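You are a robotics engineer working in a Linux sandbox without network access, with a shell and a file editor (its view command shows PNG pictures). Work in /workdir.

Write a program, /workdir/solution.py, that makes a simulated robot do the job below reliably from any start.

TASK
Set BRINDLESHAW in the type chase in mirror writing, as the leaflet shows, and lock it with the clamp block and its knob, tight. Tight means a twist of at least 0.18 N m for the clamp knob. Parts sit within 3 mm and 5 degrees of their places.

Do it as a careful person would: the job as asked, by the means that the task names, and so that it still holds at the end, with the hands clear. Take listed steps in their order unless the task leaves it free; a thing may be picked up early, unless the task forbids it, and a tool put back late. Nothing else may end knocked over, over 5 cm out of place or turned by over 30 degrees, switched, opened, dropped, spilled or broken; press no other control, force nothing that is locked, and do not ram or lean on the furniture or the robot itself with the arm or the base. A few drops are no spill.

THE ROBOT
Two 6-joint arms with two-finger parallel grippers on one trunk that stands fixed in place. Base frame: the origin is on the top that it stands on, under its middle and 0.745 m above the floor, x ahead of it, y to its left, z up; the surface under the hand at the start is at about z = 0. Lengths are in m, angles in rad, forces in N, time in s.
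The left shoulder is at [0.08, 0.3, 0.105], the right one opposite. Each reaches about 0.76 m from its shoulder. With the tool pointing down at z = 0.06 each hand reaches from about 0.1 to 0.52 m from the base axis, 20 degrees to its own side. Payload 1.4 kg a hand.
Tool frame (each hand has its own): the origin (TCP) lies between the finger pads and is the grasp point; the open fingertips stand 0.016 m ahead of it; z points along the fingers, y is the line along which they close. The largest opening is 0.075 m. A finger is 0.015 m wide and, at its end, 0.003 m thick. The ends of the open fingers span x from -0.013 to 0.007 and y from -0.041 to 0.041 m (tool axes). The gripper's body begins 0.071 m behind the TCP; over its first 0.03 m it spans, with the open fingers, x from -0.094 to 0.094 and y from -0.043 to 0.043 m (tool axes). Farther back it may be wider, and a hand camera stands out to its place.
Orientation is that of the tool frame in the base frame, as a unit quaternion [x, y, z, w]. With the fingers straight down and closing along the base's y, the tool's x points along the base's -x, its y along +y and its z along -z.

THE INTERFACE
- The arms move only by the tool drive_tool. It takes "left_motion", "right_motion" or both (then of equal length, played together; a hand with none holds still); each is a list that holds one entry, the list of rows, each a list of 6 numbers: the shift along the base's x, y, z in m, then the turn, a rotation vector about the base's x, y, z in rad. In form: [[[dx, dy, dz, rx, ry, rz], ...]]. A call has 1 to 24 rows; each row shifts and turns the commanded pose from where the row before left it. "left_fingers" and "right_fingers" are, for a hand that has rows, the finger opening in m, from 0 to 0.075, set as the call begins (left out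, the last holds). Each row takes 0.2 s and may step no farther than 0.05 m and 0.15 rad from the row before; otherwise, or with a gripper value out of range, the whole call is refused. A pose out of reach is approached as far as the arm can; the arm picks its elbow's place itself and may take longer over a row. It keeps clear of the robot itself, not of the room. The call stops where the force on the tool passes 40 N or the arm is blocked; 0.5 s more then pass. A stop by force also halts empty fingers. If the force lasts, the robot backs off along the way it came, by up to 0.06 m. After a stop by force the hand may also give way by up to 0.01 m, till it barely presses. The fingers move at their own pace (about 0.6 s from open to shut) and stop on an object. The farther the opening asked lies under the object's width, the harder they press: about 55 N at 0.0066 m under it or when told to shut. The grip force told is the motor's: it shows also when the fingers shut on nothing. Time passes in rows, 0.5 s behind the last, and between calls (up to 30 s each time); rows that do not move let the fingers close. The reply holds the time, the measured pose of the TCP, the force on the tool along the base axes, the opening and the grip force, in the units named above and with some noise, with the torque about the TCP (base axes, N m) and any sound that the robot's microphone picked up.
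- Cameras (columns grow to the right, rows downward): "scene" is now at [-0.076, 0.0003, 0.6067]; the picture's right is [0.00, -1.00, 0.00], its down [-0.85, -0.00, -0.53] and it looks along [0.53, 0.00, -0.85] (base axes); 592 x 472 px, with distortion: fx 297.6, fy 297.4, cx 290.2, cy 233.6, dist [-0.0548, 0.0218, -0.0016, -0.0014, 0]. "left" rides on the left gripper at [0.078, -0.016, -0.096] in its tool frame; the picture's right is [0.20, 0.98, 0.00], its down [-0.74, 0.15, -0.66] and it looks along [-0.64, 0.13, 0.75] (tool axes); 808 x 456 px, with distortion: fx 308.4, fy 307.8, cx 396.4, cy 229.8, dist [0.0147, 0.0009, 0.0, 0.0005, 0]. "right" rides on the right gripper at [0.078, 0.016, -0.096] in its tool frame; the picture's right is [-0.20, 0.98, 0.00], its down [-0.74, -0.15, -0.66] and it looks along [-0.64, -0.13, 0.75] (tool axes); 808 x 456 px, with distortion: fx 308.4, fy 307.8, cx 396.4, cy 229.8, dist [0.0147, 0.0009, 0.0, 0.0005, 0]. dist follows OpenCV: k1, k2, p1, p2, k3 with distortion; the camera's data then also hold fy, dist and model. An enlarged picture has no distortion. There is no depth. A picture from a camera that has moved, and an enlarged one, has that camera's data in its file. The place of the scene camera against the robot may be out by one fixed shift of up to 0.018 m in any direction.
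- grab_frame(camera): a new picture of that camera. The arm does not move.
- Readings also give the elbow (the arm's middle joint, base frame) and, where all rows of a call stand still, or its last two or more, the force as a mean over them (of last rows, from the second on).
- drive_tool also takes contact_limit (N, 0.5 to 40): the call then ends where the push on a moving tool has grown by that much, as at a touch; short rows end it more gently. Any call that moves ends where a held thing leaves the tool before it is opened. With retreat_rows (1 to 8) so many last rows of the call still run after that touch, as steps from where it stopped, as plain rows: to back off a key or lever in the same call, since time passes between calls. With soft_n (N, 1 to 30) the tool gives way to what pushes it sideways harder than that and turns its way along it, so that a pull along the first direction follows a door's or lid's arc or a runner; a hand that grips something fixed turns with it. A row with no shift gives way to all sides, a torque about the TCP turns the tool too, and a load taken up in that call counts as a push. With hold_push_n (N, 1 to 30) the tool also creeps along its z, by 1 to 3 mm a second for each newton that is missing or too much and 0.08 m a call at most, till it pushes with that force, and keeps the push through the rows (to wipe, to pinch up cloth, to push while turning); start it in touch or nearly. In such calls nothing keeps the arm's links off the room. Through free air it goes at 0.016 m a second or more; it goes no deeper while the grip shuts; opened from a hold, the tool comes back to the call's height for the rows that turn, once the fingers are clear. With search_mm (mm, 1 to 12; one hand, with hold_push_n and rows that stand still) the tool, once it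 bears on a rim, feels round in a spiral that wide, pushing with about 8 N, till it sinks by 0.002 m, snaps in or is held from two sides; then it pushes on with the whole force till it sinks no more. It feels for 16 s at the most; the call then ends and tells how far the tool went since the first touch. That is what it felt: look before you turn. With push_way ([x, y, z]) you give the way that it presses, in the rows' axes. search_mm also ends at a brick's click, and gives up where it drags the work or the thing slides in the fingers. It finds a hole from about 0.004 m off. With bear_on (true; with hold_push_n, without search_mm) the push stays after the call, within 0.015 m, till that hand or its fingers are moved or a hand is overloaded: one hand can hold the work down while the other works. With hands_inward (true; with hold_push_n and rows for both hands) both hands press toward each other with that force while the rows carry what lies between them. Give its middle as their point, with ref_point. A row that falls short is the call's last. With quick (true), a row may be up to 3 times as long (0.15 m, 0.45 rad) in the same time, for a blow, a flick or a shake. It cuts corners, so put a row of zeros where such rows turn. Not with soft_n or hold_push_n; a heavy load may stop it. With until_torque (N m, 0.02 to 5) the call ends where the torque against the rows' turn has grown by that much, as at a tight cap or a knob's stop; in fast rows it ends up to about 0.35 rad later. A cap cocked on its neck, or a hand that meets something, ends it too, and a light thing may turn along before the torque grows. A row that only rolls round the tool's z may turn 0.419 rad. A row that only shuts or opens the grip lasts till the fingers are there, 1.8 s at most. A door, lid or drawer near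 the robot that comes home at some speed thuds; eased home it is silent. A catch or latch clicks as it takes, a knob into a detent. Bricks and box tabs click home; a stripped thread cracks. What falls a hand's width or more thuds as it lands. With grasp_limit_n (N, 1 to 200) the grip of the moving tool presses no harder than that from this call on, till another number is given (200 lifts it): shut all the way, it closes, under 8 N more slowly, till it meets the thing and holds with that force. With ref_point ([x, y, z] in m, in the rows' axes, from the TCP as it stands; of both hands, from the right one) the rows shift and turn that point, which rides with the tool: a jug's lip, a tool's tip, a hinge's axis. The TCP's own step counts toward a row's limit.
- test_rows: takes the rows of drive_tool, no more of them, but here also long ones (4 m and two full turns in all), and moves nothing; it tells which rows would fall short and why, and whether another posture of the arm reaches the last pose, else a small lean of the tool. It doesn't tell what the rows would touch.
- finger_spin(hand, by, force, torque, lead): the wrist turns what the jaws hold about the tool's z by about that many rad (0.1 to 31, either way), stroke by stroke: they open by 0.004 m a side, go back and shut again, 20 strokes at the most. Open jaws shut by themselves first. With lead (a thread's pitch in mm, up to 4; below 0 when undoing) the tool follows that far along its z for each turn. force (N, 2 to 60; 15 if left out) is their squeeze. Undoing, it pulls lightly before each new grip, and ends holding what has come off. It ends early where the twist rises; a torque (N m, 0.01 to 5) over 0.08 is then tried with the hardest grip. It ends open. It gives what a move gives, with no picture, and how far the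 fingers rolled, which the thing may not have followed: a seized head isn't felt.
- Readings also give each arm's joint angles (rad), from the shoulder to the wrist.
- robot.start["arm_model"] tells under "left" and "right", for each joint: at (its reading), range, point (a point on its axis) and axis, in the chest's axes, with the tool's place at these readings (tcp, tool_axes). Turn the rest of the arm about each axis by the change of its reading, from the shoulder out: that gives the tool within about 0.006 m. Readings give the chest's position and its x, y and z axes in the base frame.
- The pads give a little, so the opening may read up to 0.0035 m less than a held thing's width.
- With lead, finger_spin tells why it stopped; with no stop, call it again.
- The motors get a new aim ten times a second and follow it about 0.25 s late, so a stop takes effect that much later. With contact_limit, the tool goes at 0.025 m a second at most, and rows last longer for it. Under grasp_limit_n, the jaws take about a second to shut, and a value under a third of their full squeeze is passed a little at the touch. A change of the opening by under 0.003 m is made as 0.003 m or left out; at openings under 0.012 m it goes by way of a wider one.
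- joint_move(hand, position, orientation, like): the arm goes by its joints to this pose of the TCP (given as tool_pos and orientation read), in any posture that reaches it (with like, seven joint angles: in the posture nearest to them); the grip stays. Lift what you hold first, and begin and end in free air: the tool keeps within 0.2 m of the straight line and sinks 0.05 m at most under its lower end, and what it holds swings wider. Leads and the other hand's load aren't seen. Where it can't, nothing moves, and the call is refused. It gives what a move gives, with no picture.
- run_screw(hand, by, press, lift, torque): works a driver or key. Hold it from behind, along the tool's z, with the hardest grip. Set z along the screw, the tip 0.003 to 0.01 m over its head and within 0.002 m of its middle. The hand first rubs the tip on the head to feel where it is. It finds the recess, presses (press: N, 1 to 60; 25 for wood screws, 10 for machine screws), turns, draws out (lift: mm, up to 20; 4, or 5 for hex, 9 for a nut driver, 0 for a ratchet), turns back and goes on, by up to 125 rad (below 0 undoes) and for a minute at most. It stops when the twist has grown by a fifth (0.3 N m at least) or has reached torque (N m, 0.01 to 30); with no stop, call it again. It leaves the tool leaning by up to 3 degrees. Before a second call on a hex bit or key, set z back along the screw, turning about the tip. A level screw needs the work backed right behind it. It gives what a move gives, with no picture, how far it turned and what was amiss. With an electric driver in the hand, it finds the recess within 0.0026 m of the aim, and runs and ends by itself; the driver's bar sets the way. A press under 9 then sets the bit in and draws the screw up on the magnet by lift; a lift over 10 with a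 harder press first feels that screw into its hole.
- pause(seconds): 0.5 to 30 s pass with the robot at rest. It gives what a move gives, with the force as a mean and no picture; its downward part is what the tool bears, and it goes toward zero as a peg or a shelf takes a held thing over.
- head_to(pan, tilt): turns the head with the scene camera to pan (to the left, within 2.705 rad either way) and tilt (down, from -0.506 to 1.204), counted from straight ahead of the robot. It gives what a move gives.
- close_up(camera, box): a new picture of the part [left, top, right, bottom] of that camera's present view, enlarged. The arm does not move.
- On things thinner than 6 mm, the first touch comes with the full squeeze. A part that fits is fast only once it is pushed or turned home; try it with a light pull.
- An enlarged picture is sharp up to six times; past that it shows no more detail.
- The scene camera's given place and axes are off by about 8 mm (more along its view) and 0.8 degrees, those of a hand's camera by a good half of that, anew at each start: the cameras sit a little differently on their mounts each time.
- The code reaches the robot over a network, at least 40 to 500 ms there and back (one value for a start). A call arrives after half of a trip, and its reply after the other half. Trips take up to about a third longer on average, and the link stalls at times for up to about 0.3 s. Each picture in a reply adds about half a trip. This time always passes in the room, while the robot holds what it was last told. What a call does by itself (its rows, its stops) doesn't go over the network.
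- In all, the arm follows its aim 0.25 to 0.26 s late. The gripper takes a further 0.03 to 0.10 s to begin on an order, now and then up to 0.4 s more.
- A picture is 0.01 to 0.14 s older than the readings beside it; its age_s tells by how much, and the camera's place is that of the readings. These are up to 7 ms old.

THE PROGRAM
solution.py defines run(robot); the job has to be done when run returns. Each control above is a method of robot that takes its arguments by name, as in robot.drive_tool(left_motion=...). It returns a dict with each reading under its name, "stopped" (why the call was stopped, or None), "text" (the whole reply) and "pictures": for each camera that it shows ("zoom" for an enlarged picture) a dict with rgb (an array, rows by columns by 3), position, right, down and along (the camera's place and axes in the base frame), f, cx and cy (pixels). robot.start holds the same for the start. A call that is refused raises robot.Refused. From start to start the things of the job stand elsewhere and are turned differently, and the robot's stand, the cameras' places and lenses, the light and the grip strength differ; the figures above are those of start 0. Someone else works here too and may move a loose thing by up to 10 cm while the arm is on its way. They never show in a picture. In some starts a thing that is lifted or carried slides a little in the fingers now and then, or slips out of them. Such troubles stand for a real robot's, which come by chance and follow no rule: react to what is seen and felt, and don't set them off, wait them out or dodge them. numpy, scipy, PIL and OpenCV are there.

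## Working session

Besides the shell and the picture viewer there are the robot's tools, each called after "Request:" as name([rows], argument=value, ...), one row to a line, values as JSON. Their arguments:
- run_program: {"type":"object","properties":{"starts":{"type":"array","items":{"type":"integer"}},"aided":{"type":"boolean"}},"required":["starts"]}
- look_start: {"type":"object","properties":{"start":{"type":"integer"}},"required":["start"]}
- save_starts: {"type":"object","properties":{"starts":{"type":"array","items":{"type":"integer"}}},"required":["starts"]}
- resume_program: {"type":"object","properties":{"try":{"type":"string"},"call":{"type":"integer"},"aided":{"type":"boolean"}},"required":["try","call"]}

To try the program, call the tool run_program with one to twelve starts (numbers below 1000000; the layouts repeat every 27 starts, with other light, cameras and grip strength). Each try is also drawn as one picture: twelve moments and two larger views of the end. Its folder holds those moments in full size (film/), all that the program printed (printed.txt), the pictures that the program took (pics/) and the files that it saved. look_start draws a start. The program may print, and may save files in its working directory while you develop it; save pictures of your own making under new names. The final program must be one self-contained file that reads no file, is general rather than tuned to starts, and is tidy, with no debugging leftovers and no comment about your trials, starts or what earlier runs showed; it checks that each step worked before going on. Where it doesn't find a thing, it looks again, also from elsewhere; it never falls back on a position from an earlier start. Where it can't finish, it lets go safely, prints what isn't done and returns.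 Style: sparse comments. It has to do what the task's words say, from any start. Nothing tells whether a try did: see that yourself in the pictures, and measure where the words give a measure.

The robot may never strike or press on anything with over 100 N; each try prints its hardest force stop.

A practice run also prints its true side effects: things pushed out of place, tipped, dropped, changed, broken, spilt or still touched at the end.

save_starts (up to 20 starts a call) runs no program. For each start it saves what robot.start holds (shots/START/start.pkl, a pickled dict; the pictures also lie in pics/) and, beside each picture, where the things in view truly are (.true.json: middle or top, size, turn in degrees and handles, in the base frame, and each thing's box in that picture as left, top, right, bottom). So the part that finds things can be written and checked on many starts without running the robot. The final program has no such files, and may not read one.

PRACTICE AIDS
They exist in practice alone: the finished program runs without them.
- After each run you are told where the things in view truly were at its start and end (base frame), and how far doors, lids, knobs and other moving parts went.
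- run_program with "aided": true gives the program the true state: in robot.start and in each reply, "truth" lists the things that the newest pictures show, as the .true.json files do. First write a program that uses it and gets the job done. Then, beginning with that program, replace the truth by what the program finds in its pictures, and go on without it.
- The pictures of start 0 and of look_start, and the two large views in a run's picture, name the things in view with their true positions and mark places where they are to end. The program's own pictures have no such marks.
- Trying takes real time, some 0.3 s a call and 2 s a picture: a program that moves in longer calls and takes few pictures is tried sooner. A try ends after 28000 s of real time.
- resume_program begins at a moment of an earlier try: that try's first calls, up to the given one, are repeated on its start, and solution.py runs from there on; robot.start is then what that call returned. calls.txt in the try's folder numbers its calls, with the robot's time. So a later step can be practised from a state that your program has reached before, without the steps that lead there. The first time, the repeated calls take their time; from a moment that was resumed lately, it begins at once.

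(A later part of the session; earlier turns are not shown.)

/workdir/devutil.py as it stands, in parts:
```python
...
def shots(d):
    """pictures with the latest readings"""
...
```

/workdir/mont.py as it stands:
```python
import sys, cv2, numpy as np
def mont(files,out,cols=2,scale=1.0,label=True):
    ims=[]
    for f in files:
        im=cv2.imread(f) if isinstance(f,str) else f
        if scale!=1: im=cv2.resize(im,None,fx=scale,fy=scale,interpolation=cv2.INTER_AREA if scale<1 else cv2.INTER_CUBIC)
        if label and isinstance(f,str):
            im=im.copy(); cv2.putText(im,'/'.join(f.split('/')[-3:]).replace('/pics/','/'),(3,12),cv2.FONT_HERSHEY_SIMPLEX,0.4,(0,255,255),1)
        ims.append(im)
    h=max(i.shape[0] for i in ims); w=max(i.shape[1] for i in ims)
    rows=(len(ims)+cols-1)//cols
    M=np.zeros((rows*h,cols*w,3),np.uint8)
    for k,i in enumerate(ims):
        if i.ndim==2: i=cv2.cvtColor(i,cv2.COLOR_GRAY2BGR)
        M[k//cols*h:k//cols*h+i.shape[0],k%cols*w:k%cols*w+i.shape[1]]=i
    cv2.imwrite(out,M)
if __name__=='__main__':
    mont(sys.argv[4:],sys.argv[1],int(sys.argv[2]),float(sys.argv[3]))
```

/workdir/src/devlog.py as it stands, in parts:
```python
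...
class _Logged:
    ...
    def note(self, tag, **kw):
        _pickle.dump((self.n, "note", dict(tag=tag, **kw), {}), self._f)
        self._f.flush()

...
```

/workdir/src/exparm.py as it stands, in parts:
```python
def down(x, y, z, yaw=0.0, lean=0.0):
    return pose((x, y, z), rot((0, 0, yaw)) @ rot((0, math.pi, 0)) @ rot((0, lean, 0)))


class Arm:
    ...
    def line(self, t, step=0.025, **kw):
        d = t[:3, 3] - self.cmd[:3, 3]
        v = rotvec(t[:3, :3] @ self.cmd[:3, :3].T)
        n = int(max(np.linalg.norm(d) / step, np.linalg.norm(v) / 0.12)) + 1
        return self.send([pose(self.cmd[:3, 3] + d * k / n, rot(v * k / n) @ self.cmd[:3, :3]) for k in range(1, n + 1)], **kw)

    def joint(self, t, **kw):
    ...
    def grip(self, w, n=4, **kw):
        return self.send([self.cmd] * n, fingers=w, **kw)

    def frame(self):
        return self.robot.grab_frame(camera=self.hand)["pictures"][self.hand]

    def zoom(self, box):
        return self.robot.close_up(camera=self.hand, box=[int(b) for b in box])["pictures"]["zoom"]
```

View /workdir/v/a.png

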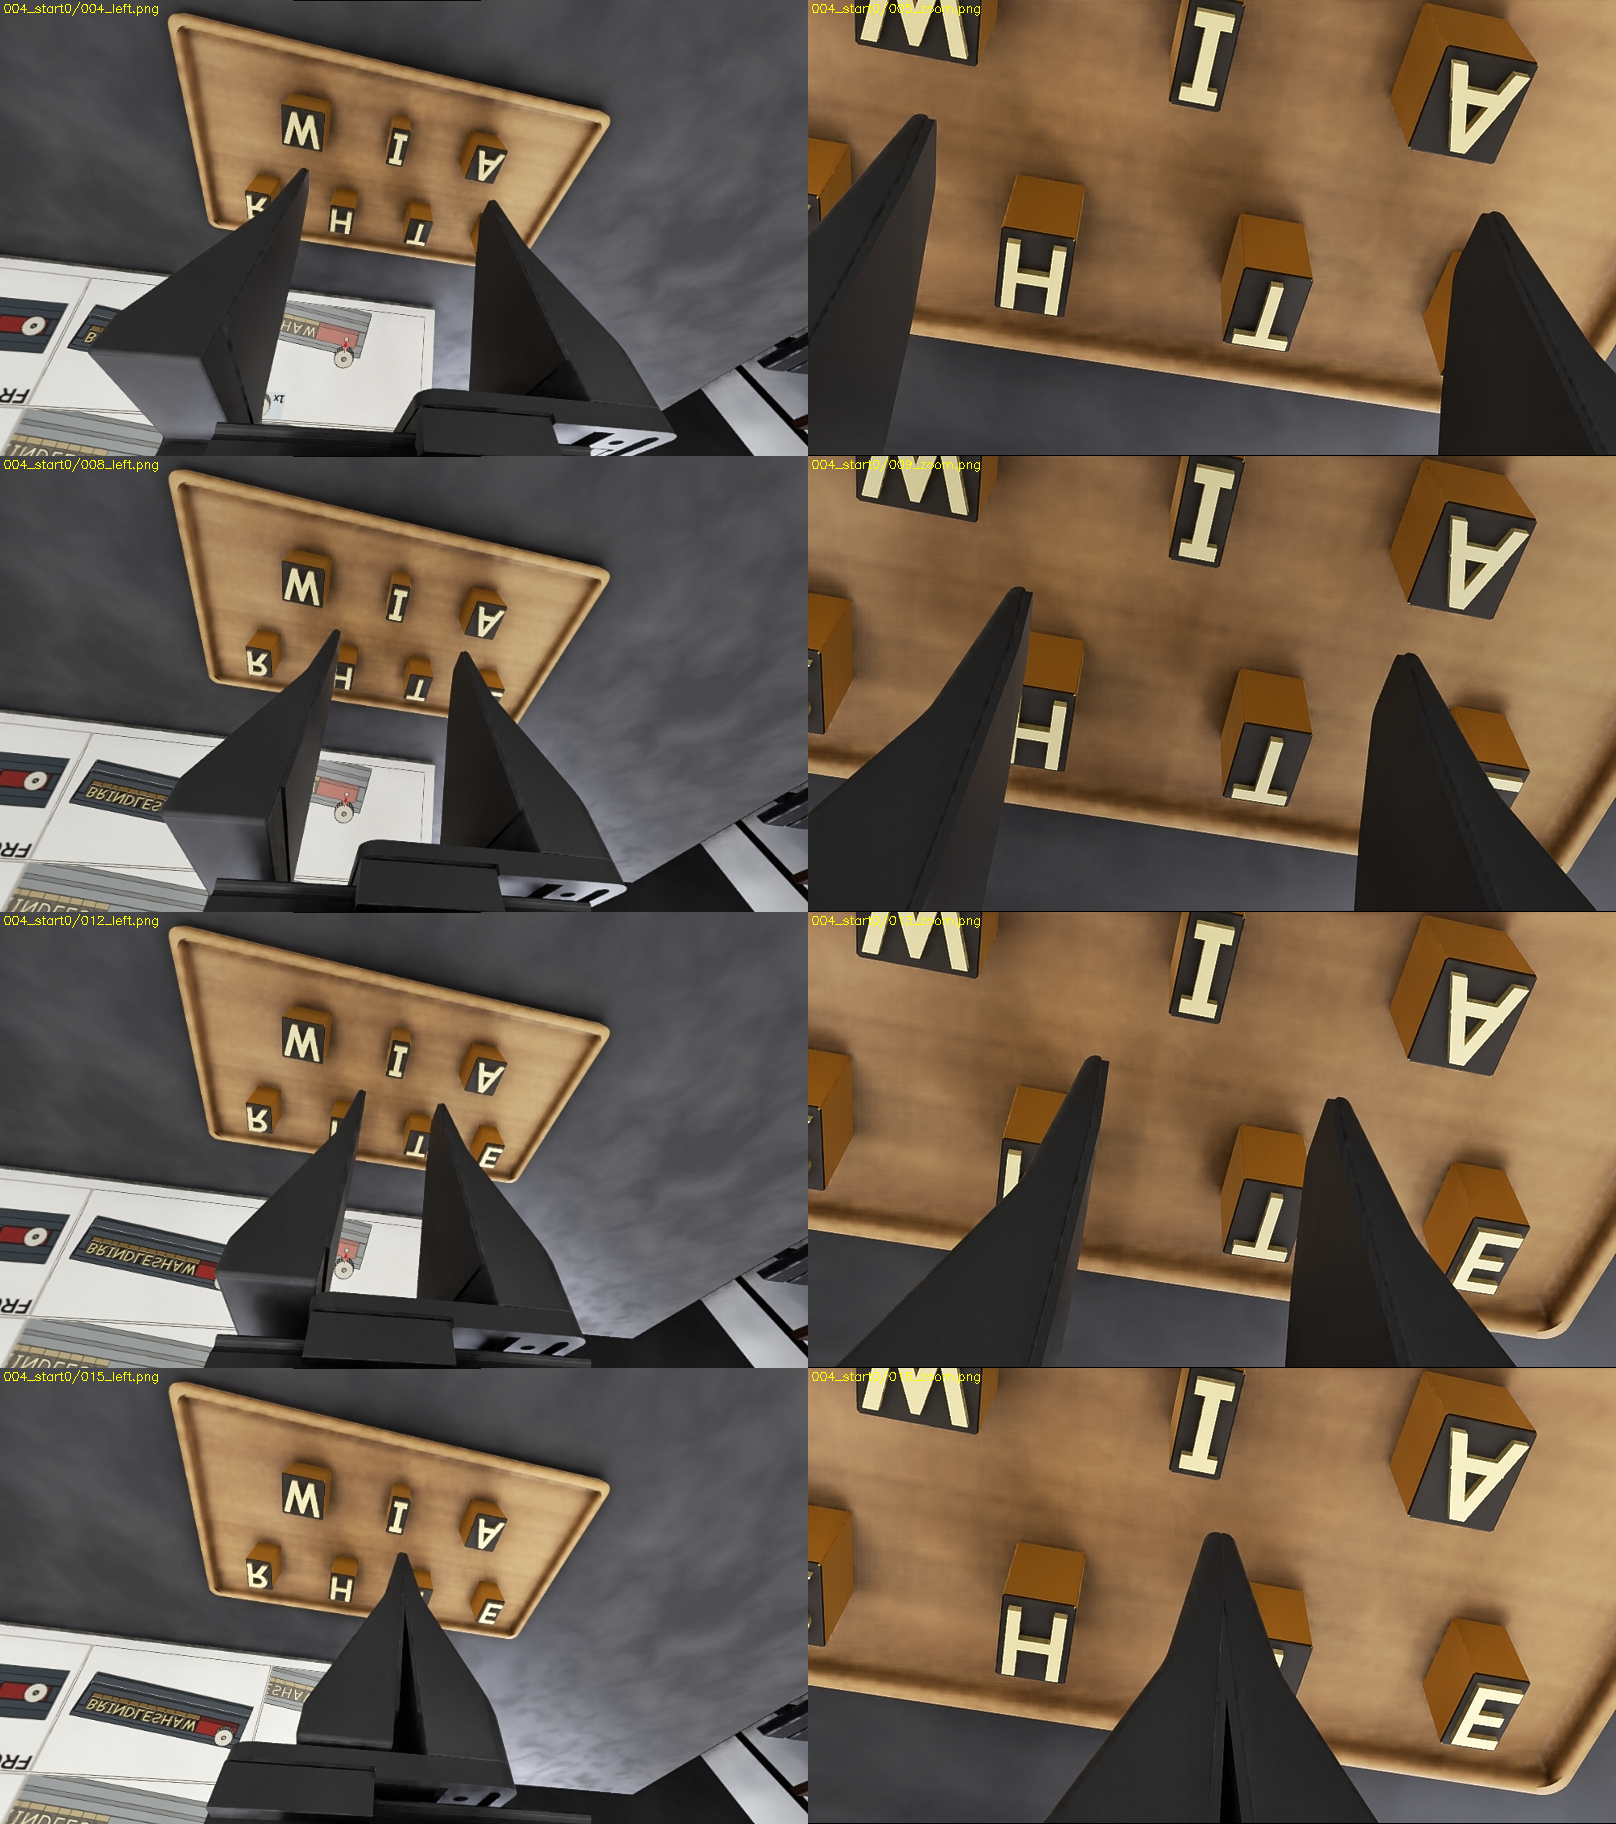

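View /workdir/v/b.png

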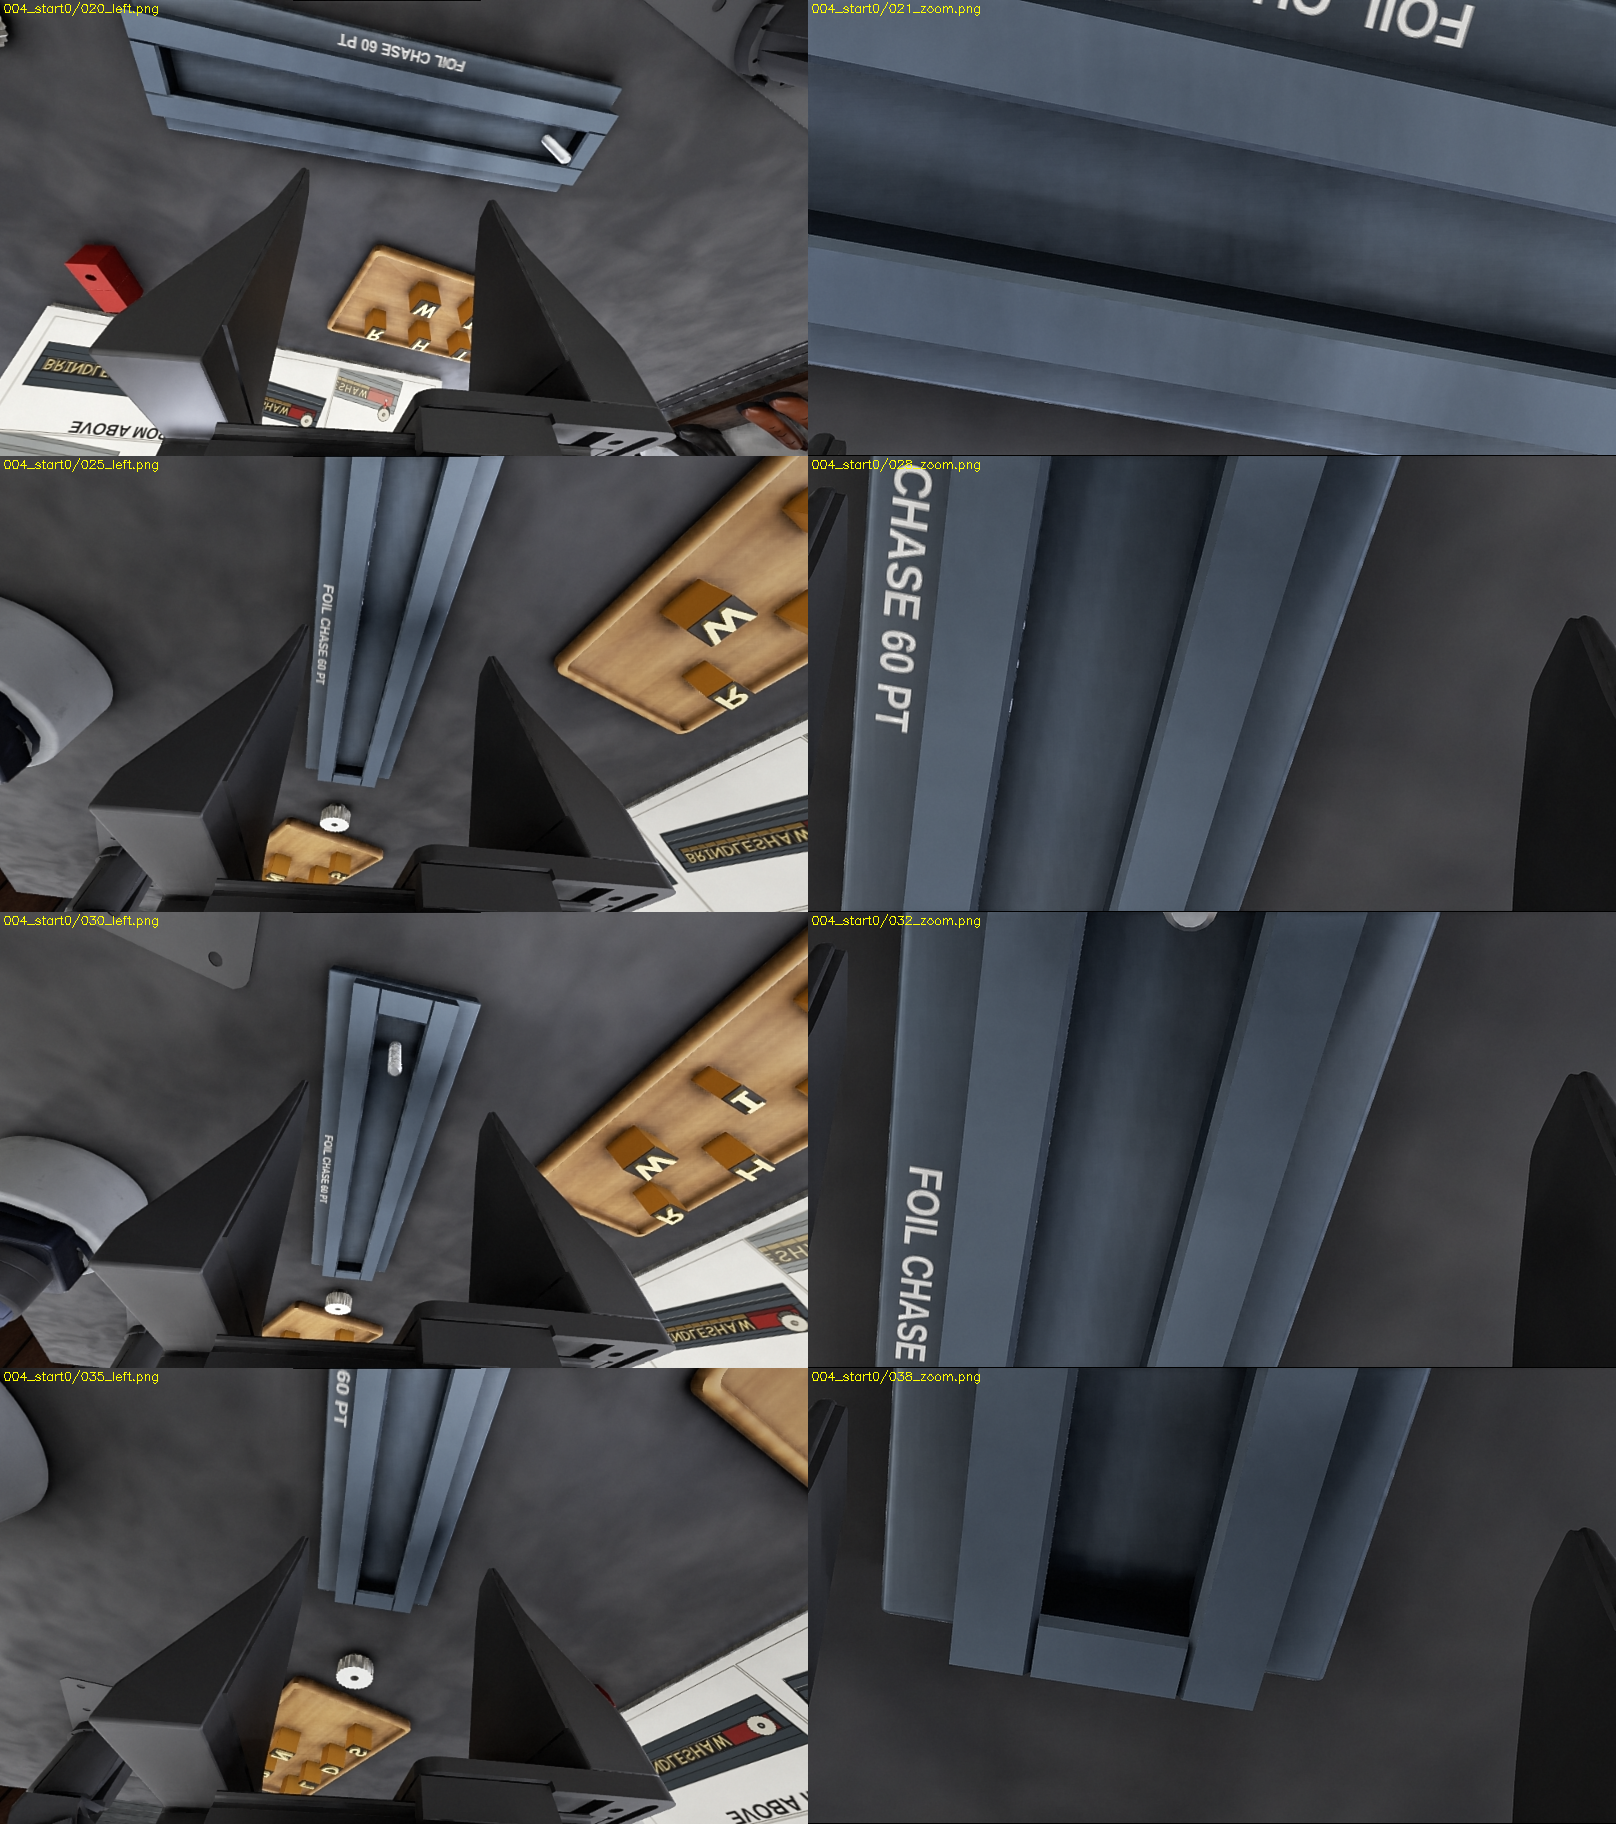

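View /workdir/v/c.png

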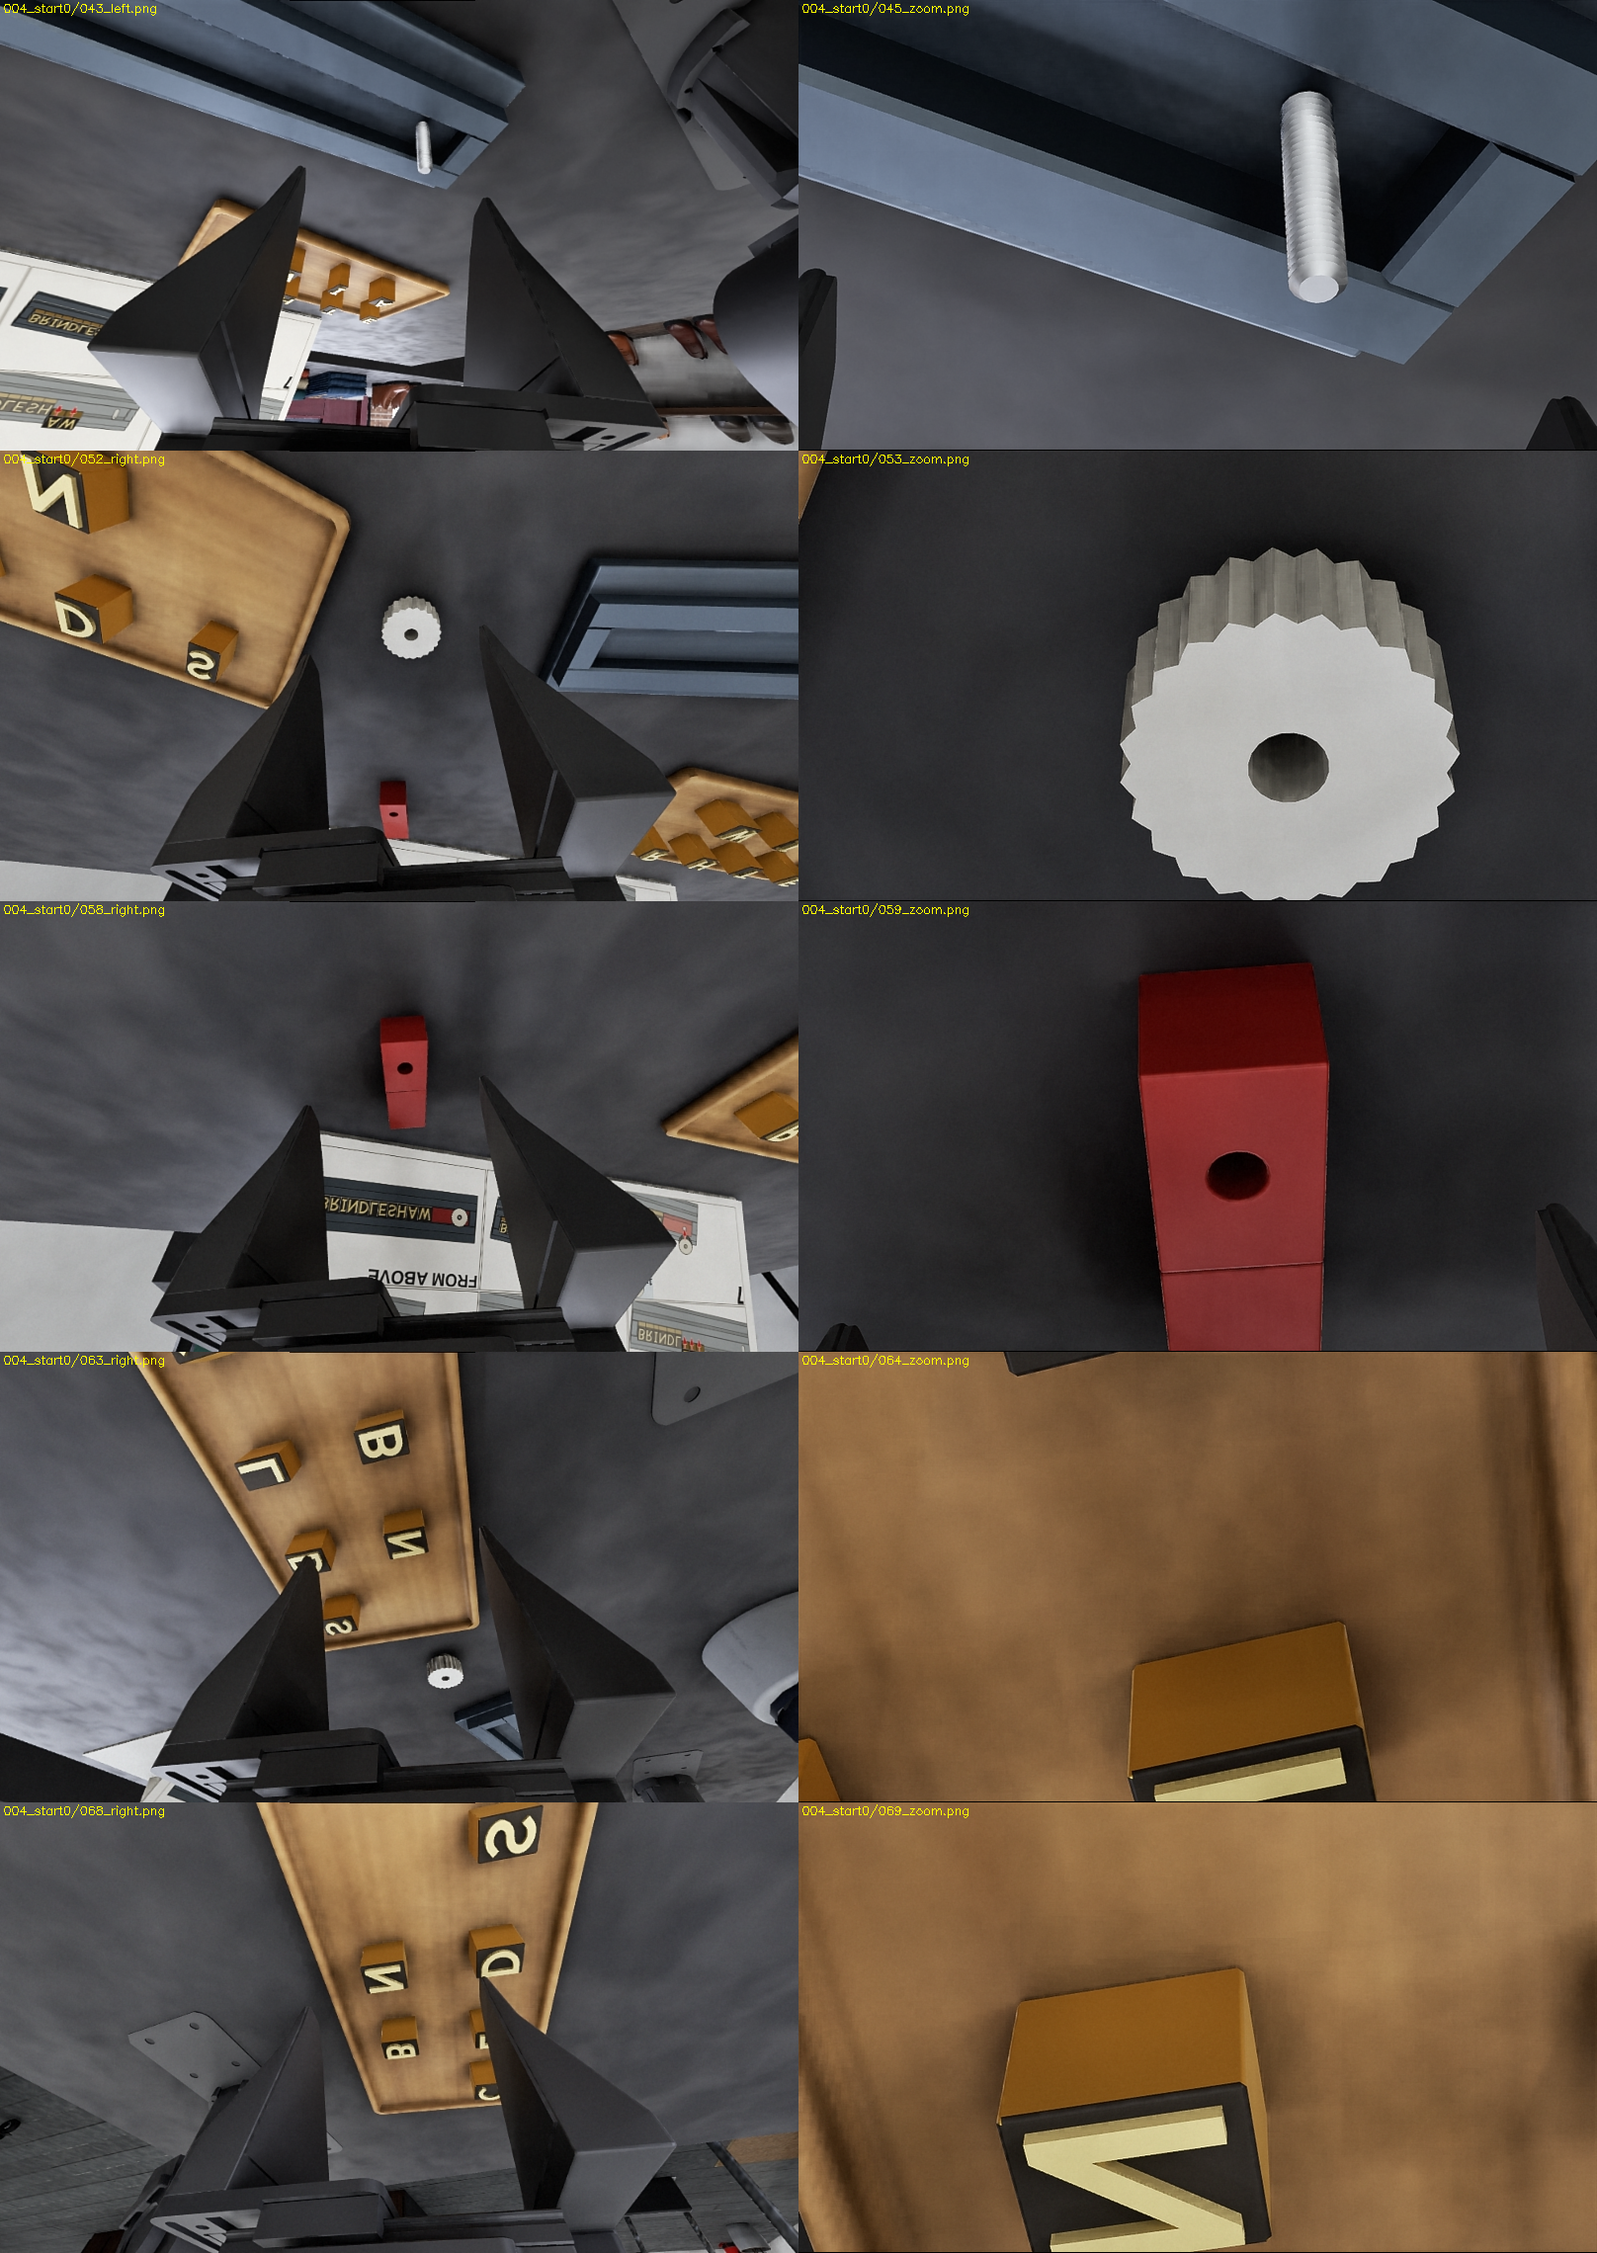

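```bash
cd /workdir && cat > src/e2.py <<'EOF'


def proj(p, P):
    d = np.asarray(P) - p["position"]
    z = d @ p["along"]
    return np.array([p["cx"] + p["f"] * (d @ p["right"]) / z, p["cy"] + p["f"] * (d @ p["down"]) / z]), z


def zoom_at(A, uv, k):
    w, h = 808 / k / 2, 456 / k / 2
    u = np.clip(uv[0], w, 808 - w); v = np.clip(uv[1], h, 456 - h)
    return A.zoom((u - w, v - h, u + w, v + h))


def letters(A, names, centre, poses):
    for t in poses:
        A.joint(t); A.robot.pause(seconds=0.5)
        p = A.frame()
        im = p["rgb"].astype(int)
        m = ((im[..., 1] > 190) & (im[..., 0] - im[..., 2] > 25) & (im[..., 0] - im[..., 1] < 25)).astype(np.uint8)
        n, lab, st, cen = cv2.connectedComponentsWithStats(m)
        cen = cen[1:][st[1:, 4] > 40]
        pr = np.array([proj(p, np.r_[centre[c][:2], 0.027])[0] for c in names])
        best = min((c - q for c in cen for q in pr if np.linalg.norm(c - q) < 60), key=lambda o: sum(min(15, np.linalg.norm(cen - q - o, axis=1).min()) for q in pr))
        for c, q in zip(names, pr + best):
            if 10 < q[0] < 798 and 10 < q[1] < 446:
                j = np.linalg.norm(cen - q, axis=1).argmin()
                if np.linalg.norm(cen[j] - q) < 20:
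                    q = cen[j]
                LOG.note("letter", c=c, uv=q)
                zoom_at(A, q, 5)


def run(robot):
    L, R = Arm(robot, "left"), Arm(robot, "right")
    C = {k.split()[1]: np.array(v["centre"]) for k, v in LOG.truth.items() if "letter" in k}
    C["c"] = np.array([0.252, -0.315, 0.016])
    L.line(down(0.38, 0.27, 0.12))
    letters(L, "riehawt", C, [down(0.41, 0.27, 0.1, 0, 0.1), down(0.37, 0.27, 0.09), down(0.36, 0.19, 0.09, -1.5), down(0.36, 0.35, 0.09, 1.5)])
    L.joint(down(0.25, 0.2, 0.13))
    for t in [down(0.23, 0.13, 0.1, 0.26), down(0.2, 0.07, 0.09, -1.31), down(0.17, 0.18, 0.08, -1.31), down(0.2, 0.2, 0.1, 0.8)]:
        L.joint(t); robot.pause(seconds=0.5)
        p = L.frame()
        for s in (-0.1, 0, 0.1):
            uv, z = proj(p, (0.193 + s * 0.259, 0.12 - s * 0.966, 0.02))
            if 0 < uv[0] < 808 and -30 < uv[1] < 456:
                LOG.note("chase", s=s); zoom_at(L, uv, 2.7)
    L.joint(down(0.3, 0.08, 0.13, 0))
    letters(R, "bndlsc", C, [down(0.3, -0.25, 0.11, -0.19, 0.1), down(0.26, -0.24, 0.09, -0.19), down(0.25, -0.17, 0.09, 1.38), down(0.23, -0.31, 0.09, -1.76)])
    R.joint(down(0.25, -0.2, 0.13, 0))
    for c, ts in (((0.241, -0.074, 0.01), [down(0.26, -0.074, 0.05, 0.3), down(0.22, -0.09, 0.06, 0.5, -0.3)]), ((0.419, -0.031, 0.01), [down(0.4, -0.05, 0.07, 0.35, -0.2), down(0.42, -0.03, 0.07, 1.3, -0.0)])):
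        for t in ts:
            L.joint(down(0.3, 0.3, 0.13, 0))
            R.joint(t); robot.pause(seconds=0.5)
            p = R.frame(); LOG.note("part"); zoom_at(R, proj(p, c)[0], 3)
    R.joint(down(0.3, -0.2, 0.15, 1.57))
    L.joint(down(0.33, 0.1, 0.09, 0)); L.grip(0.0)
    R.joint(down(0.33, -0.07, 0.13, 1.57, -0.5))
    p = R.frame(); LOG.note("finger"); zoom_at(R, proj(p, L.T[:3, 3])[0], 3)
    L.grip(0.075)
    p = R.frame(); LOG.note("finger"); zoom_at(R, proj(p, L.T[:3, 3])[0], 2)
EOF
cat src/kin.py src/exparm.py src/e2.py src/devlog.py > solution.py
```

```text
(no output)
```

Request:
run_program(starts=[0], aided=true)

```text
start 0: the program ran to its end; ended at 172 s after 115 calls; force stops 0; side effects: none; picture: runs/005_start0/film.png
truly, at the start (base frame, m): type chase middle [0.193, 0.12, 0.02], turned -75.0 degrees; letter b type middle [0.209, -0.255, 0.016], turned -101.0 degrees; letter r type middle [0.389, 0.195, 0.016], turned -91.0 degrees; letter i type middle [0.336, 0.271, 0.016], turned -91.0 degrees; letter n type middle [0.219, -0.206, 0.016], turned -101.0 degrees; letter d type middle [0.272, -0.217, 0.016], turned -101.0 degrees; letter l type middle [0.262, -0.266, 0.016], turned -101.0 degrees; letter e type middle [0.391, 0.345, 0.016], turned -91.0 degrees; letter s type middle [0.282, -0.168, 0.016], turned -101.0 degrees; letter h type middle [0.39, 0.245, 0.016], turned -91.0 degrees; letter a type middle [0.337, 0.321, 0.016], turned -91.0 degrees; letter w type middle [0.336, 0.221, 0.016], turned -91.0 degrees; clamp block middle [0.419, -0.031, 0.011], turned 20.0 degrees; clamp knob middle [0.241, -0.074, 0.009], turned 82.0 degrees; letter t type middle [0.391, 0.295, 0.016], turned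 -91.0 degrees; left type tray middle [0.363, 0.27, 0.006], turned -91.0 degrees
truly, at the end (base frame, m): type chase middle [0.193, 0.12, 0.02], turned -75.0 degrees; letter b type middle [0.209, -0.255, 0.016], turned -101.0 degrees; letter r type middle [0.389, 0.195, 0.016], turned -91.0 degrees; letter i type middle [0.336, 0.271, 0.016], turned -91.0 degrees; letter n type middle [0.219, -0.206, 0.016], turned -101.0 degrees; letter d type middle [0.272, -0.217, 0.016], turned -101.0 degrees; letter l type middle [0.262, -0.266, 0.016], turned -101.0 degrees; letter e type middle [0.391, 0.345, 0.016], turned -91.0 degrees; letter s type middle [0.282, -0.168, 0.016], turned -101.0 degrees; letter h type middle [0.39, 0.245, 0.016], turned -91.0 degrees; letter a type middle [0.337, 0.321, 0.016], turned -91.0 degrees; letter w type middle [0.336, 0.221, 0.016], turned -91.0 degrees; clamp block middle [0.419, -0.031, 0.011], turned 20.0 degrees; clamp knob middle [0.241, -0.074, 0.009], turned 82.0 degrees; left type tray middle [0.363, 0.27, 0.006], turned -91.0 degrees; letter t type middle [0.391, 0.295, 0.016], turned -91.0 degrees
real seconds 78 cpu 2 calls 115
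```

```bash
cd /workdir && python3 - <<'EOF'
from devutil import *
from mont import mont
S=shots(5)
Z=[p for p in S if p['kind']=='zoom' and p['note']['tag']=='letter']
print(len(Z),[p['note']['c'] for p in Z])
mont([cv2.imread(p['file'])[:,176:632] for p in Z],'v/a.png',10,0.33)
print([(i,p['kind'],p['note']['tag']) for i,p in enumerate(S) if p['note'] and p['note']['tag']!='letter'])
mont([p['file'] for p in S[-4:]],'v/b.png',2,0.8)
EOF
```

```text
34 ['r', 'e', 'h', 'a', 't', 'r', 'i', 'e', 'h', 'a', 'w', 't', 'r', 'h', 'w', 'e', 'a', 't', 'd', 'l', 's', 'c', 'b', 'n', 'd', 'l', 's', 'c', 'n', 'd', 's', 'b', 'l', 'c']
[(26, 'zoom', 'chase'), (27, 'zoom', 'chase'), (28, 'zoom', 'chase'), (29, 'left', 'chase'), (30, 'zoom', 'chase'), (31, 'zoom', 'chase'), (32, 'left', 'chase'), (33, 'zoom', 'chase'), (34, 'zoom', 'chase'), (35, 'zoom', 'chase'), (36, 'left', 'chase'), (37, 'zoom', 'chase'), (38, 'zoom', 'chase'), (39, 'right', 'chase'), (60, 'zoom', 'part'), (61, 'right', 'part'), (62, 'zoom', 'part'), (63, 'right', 'part'), (64, 'zoom', 'part'), (65, 'right', 'part'), (66, 'zoom', 'part'), (67, 'right', 'part'), (68, 'zoom', 'finger'), (69, 'right', 'finger'), (70, 'zoom', 'finger')]
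```

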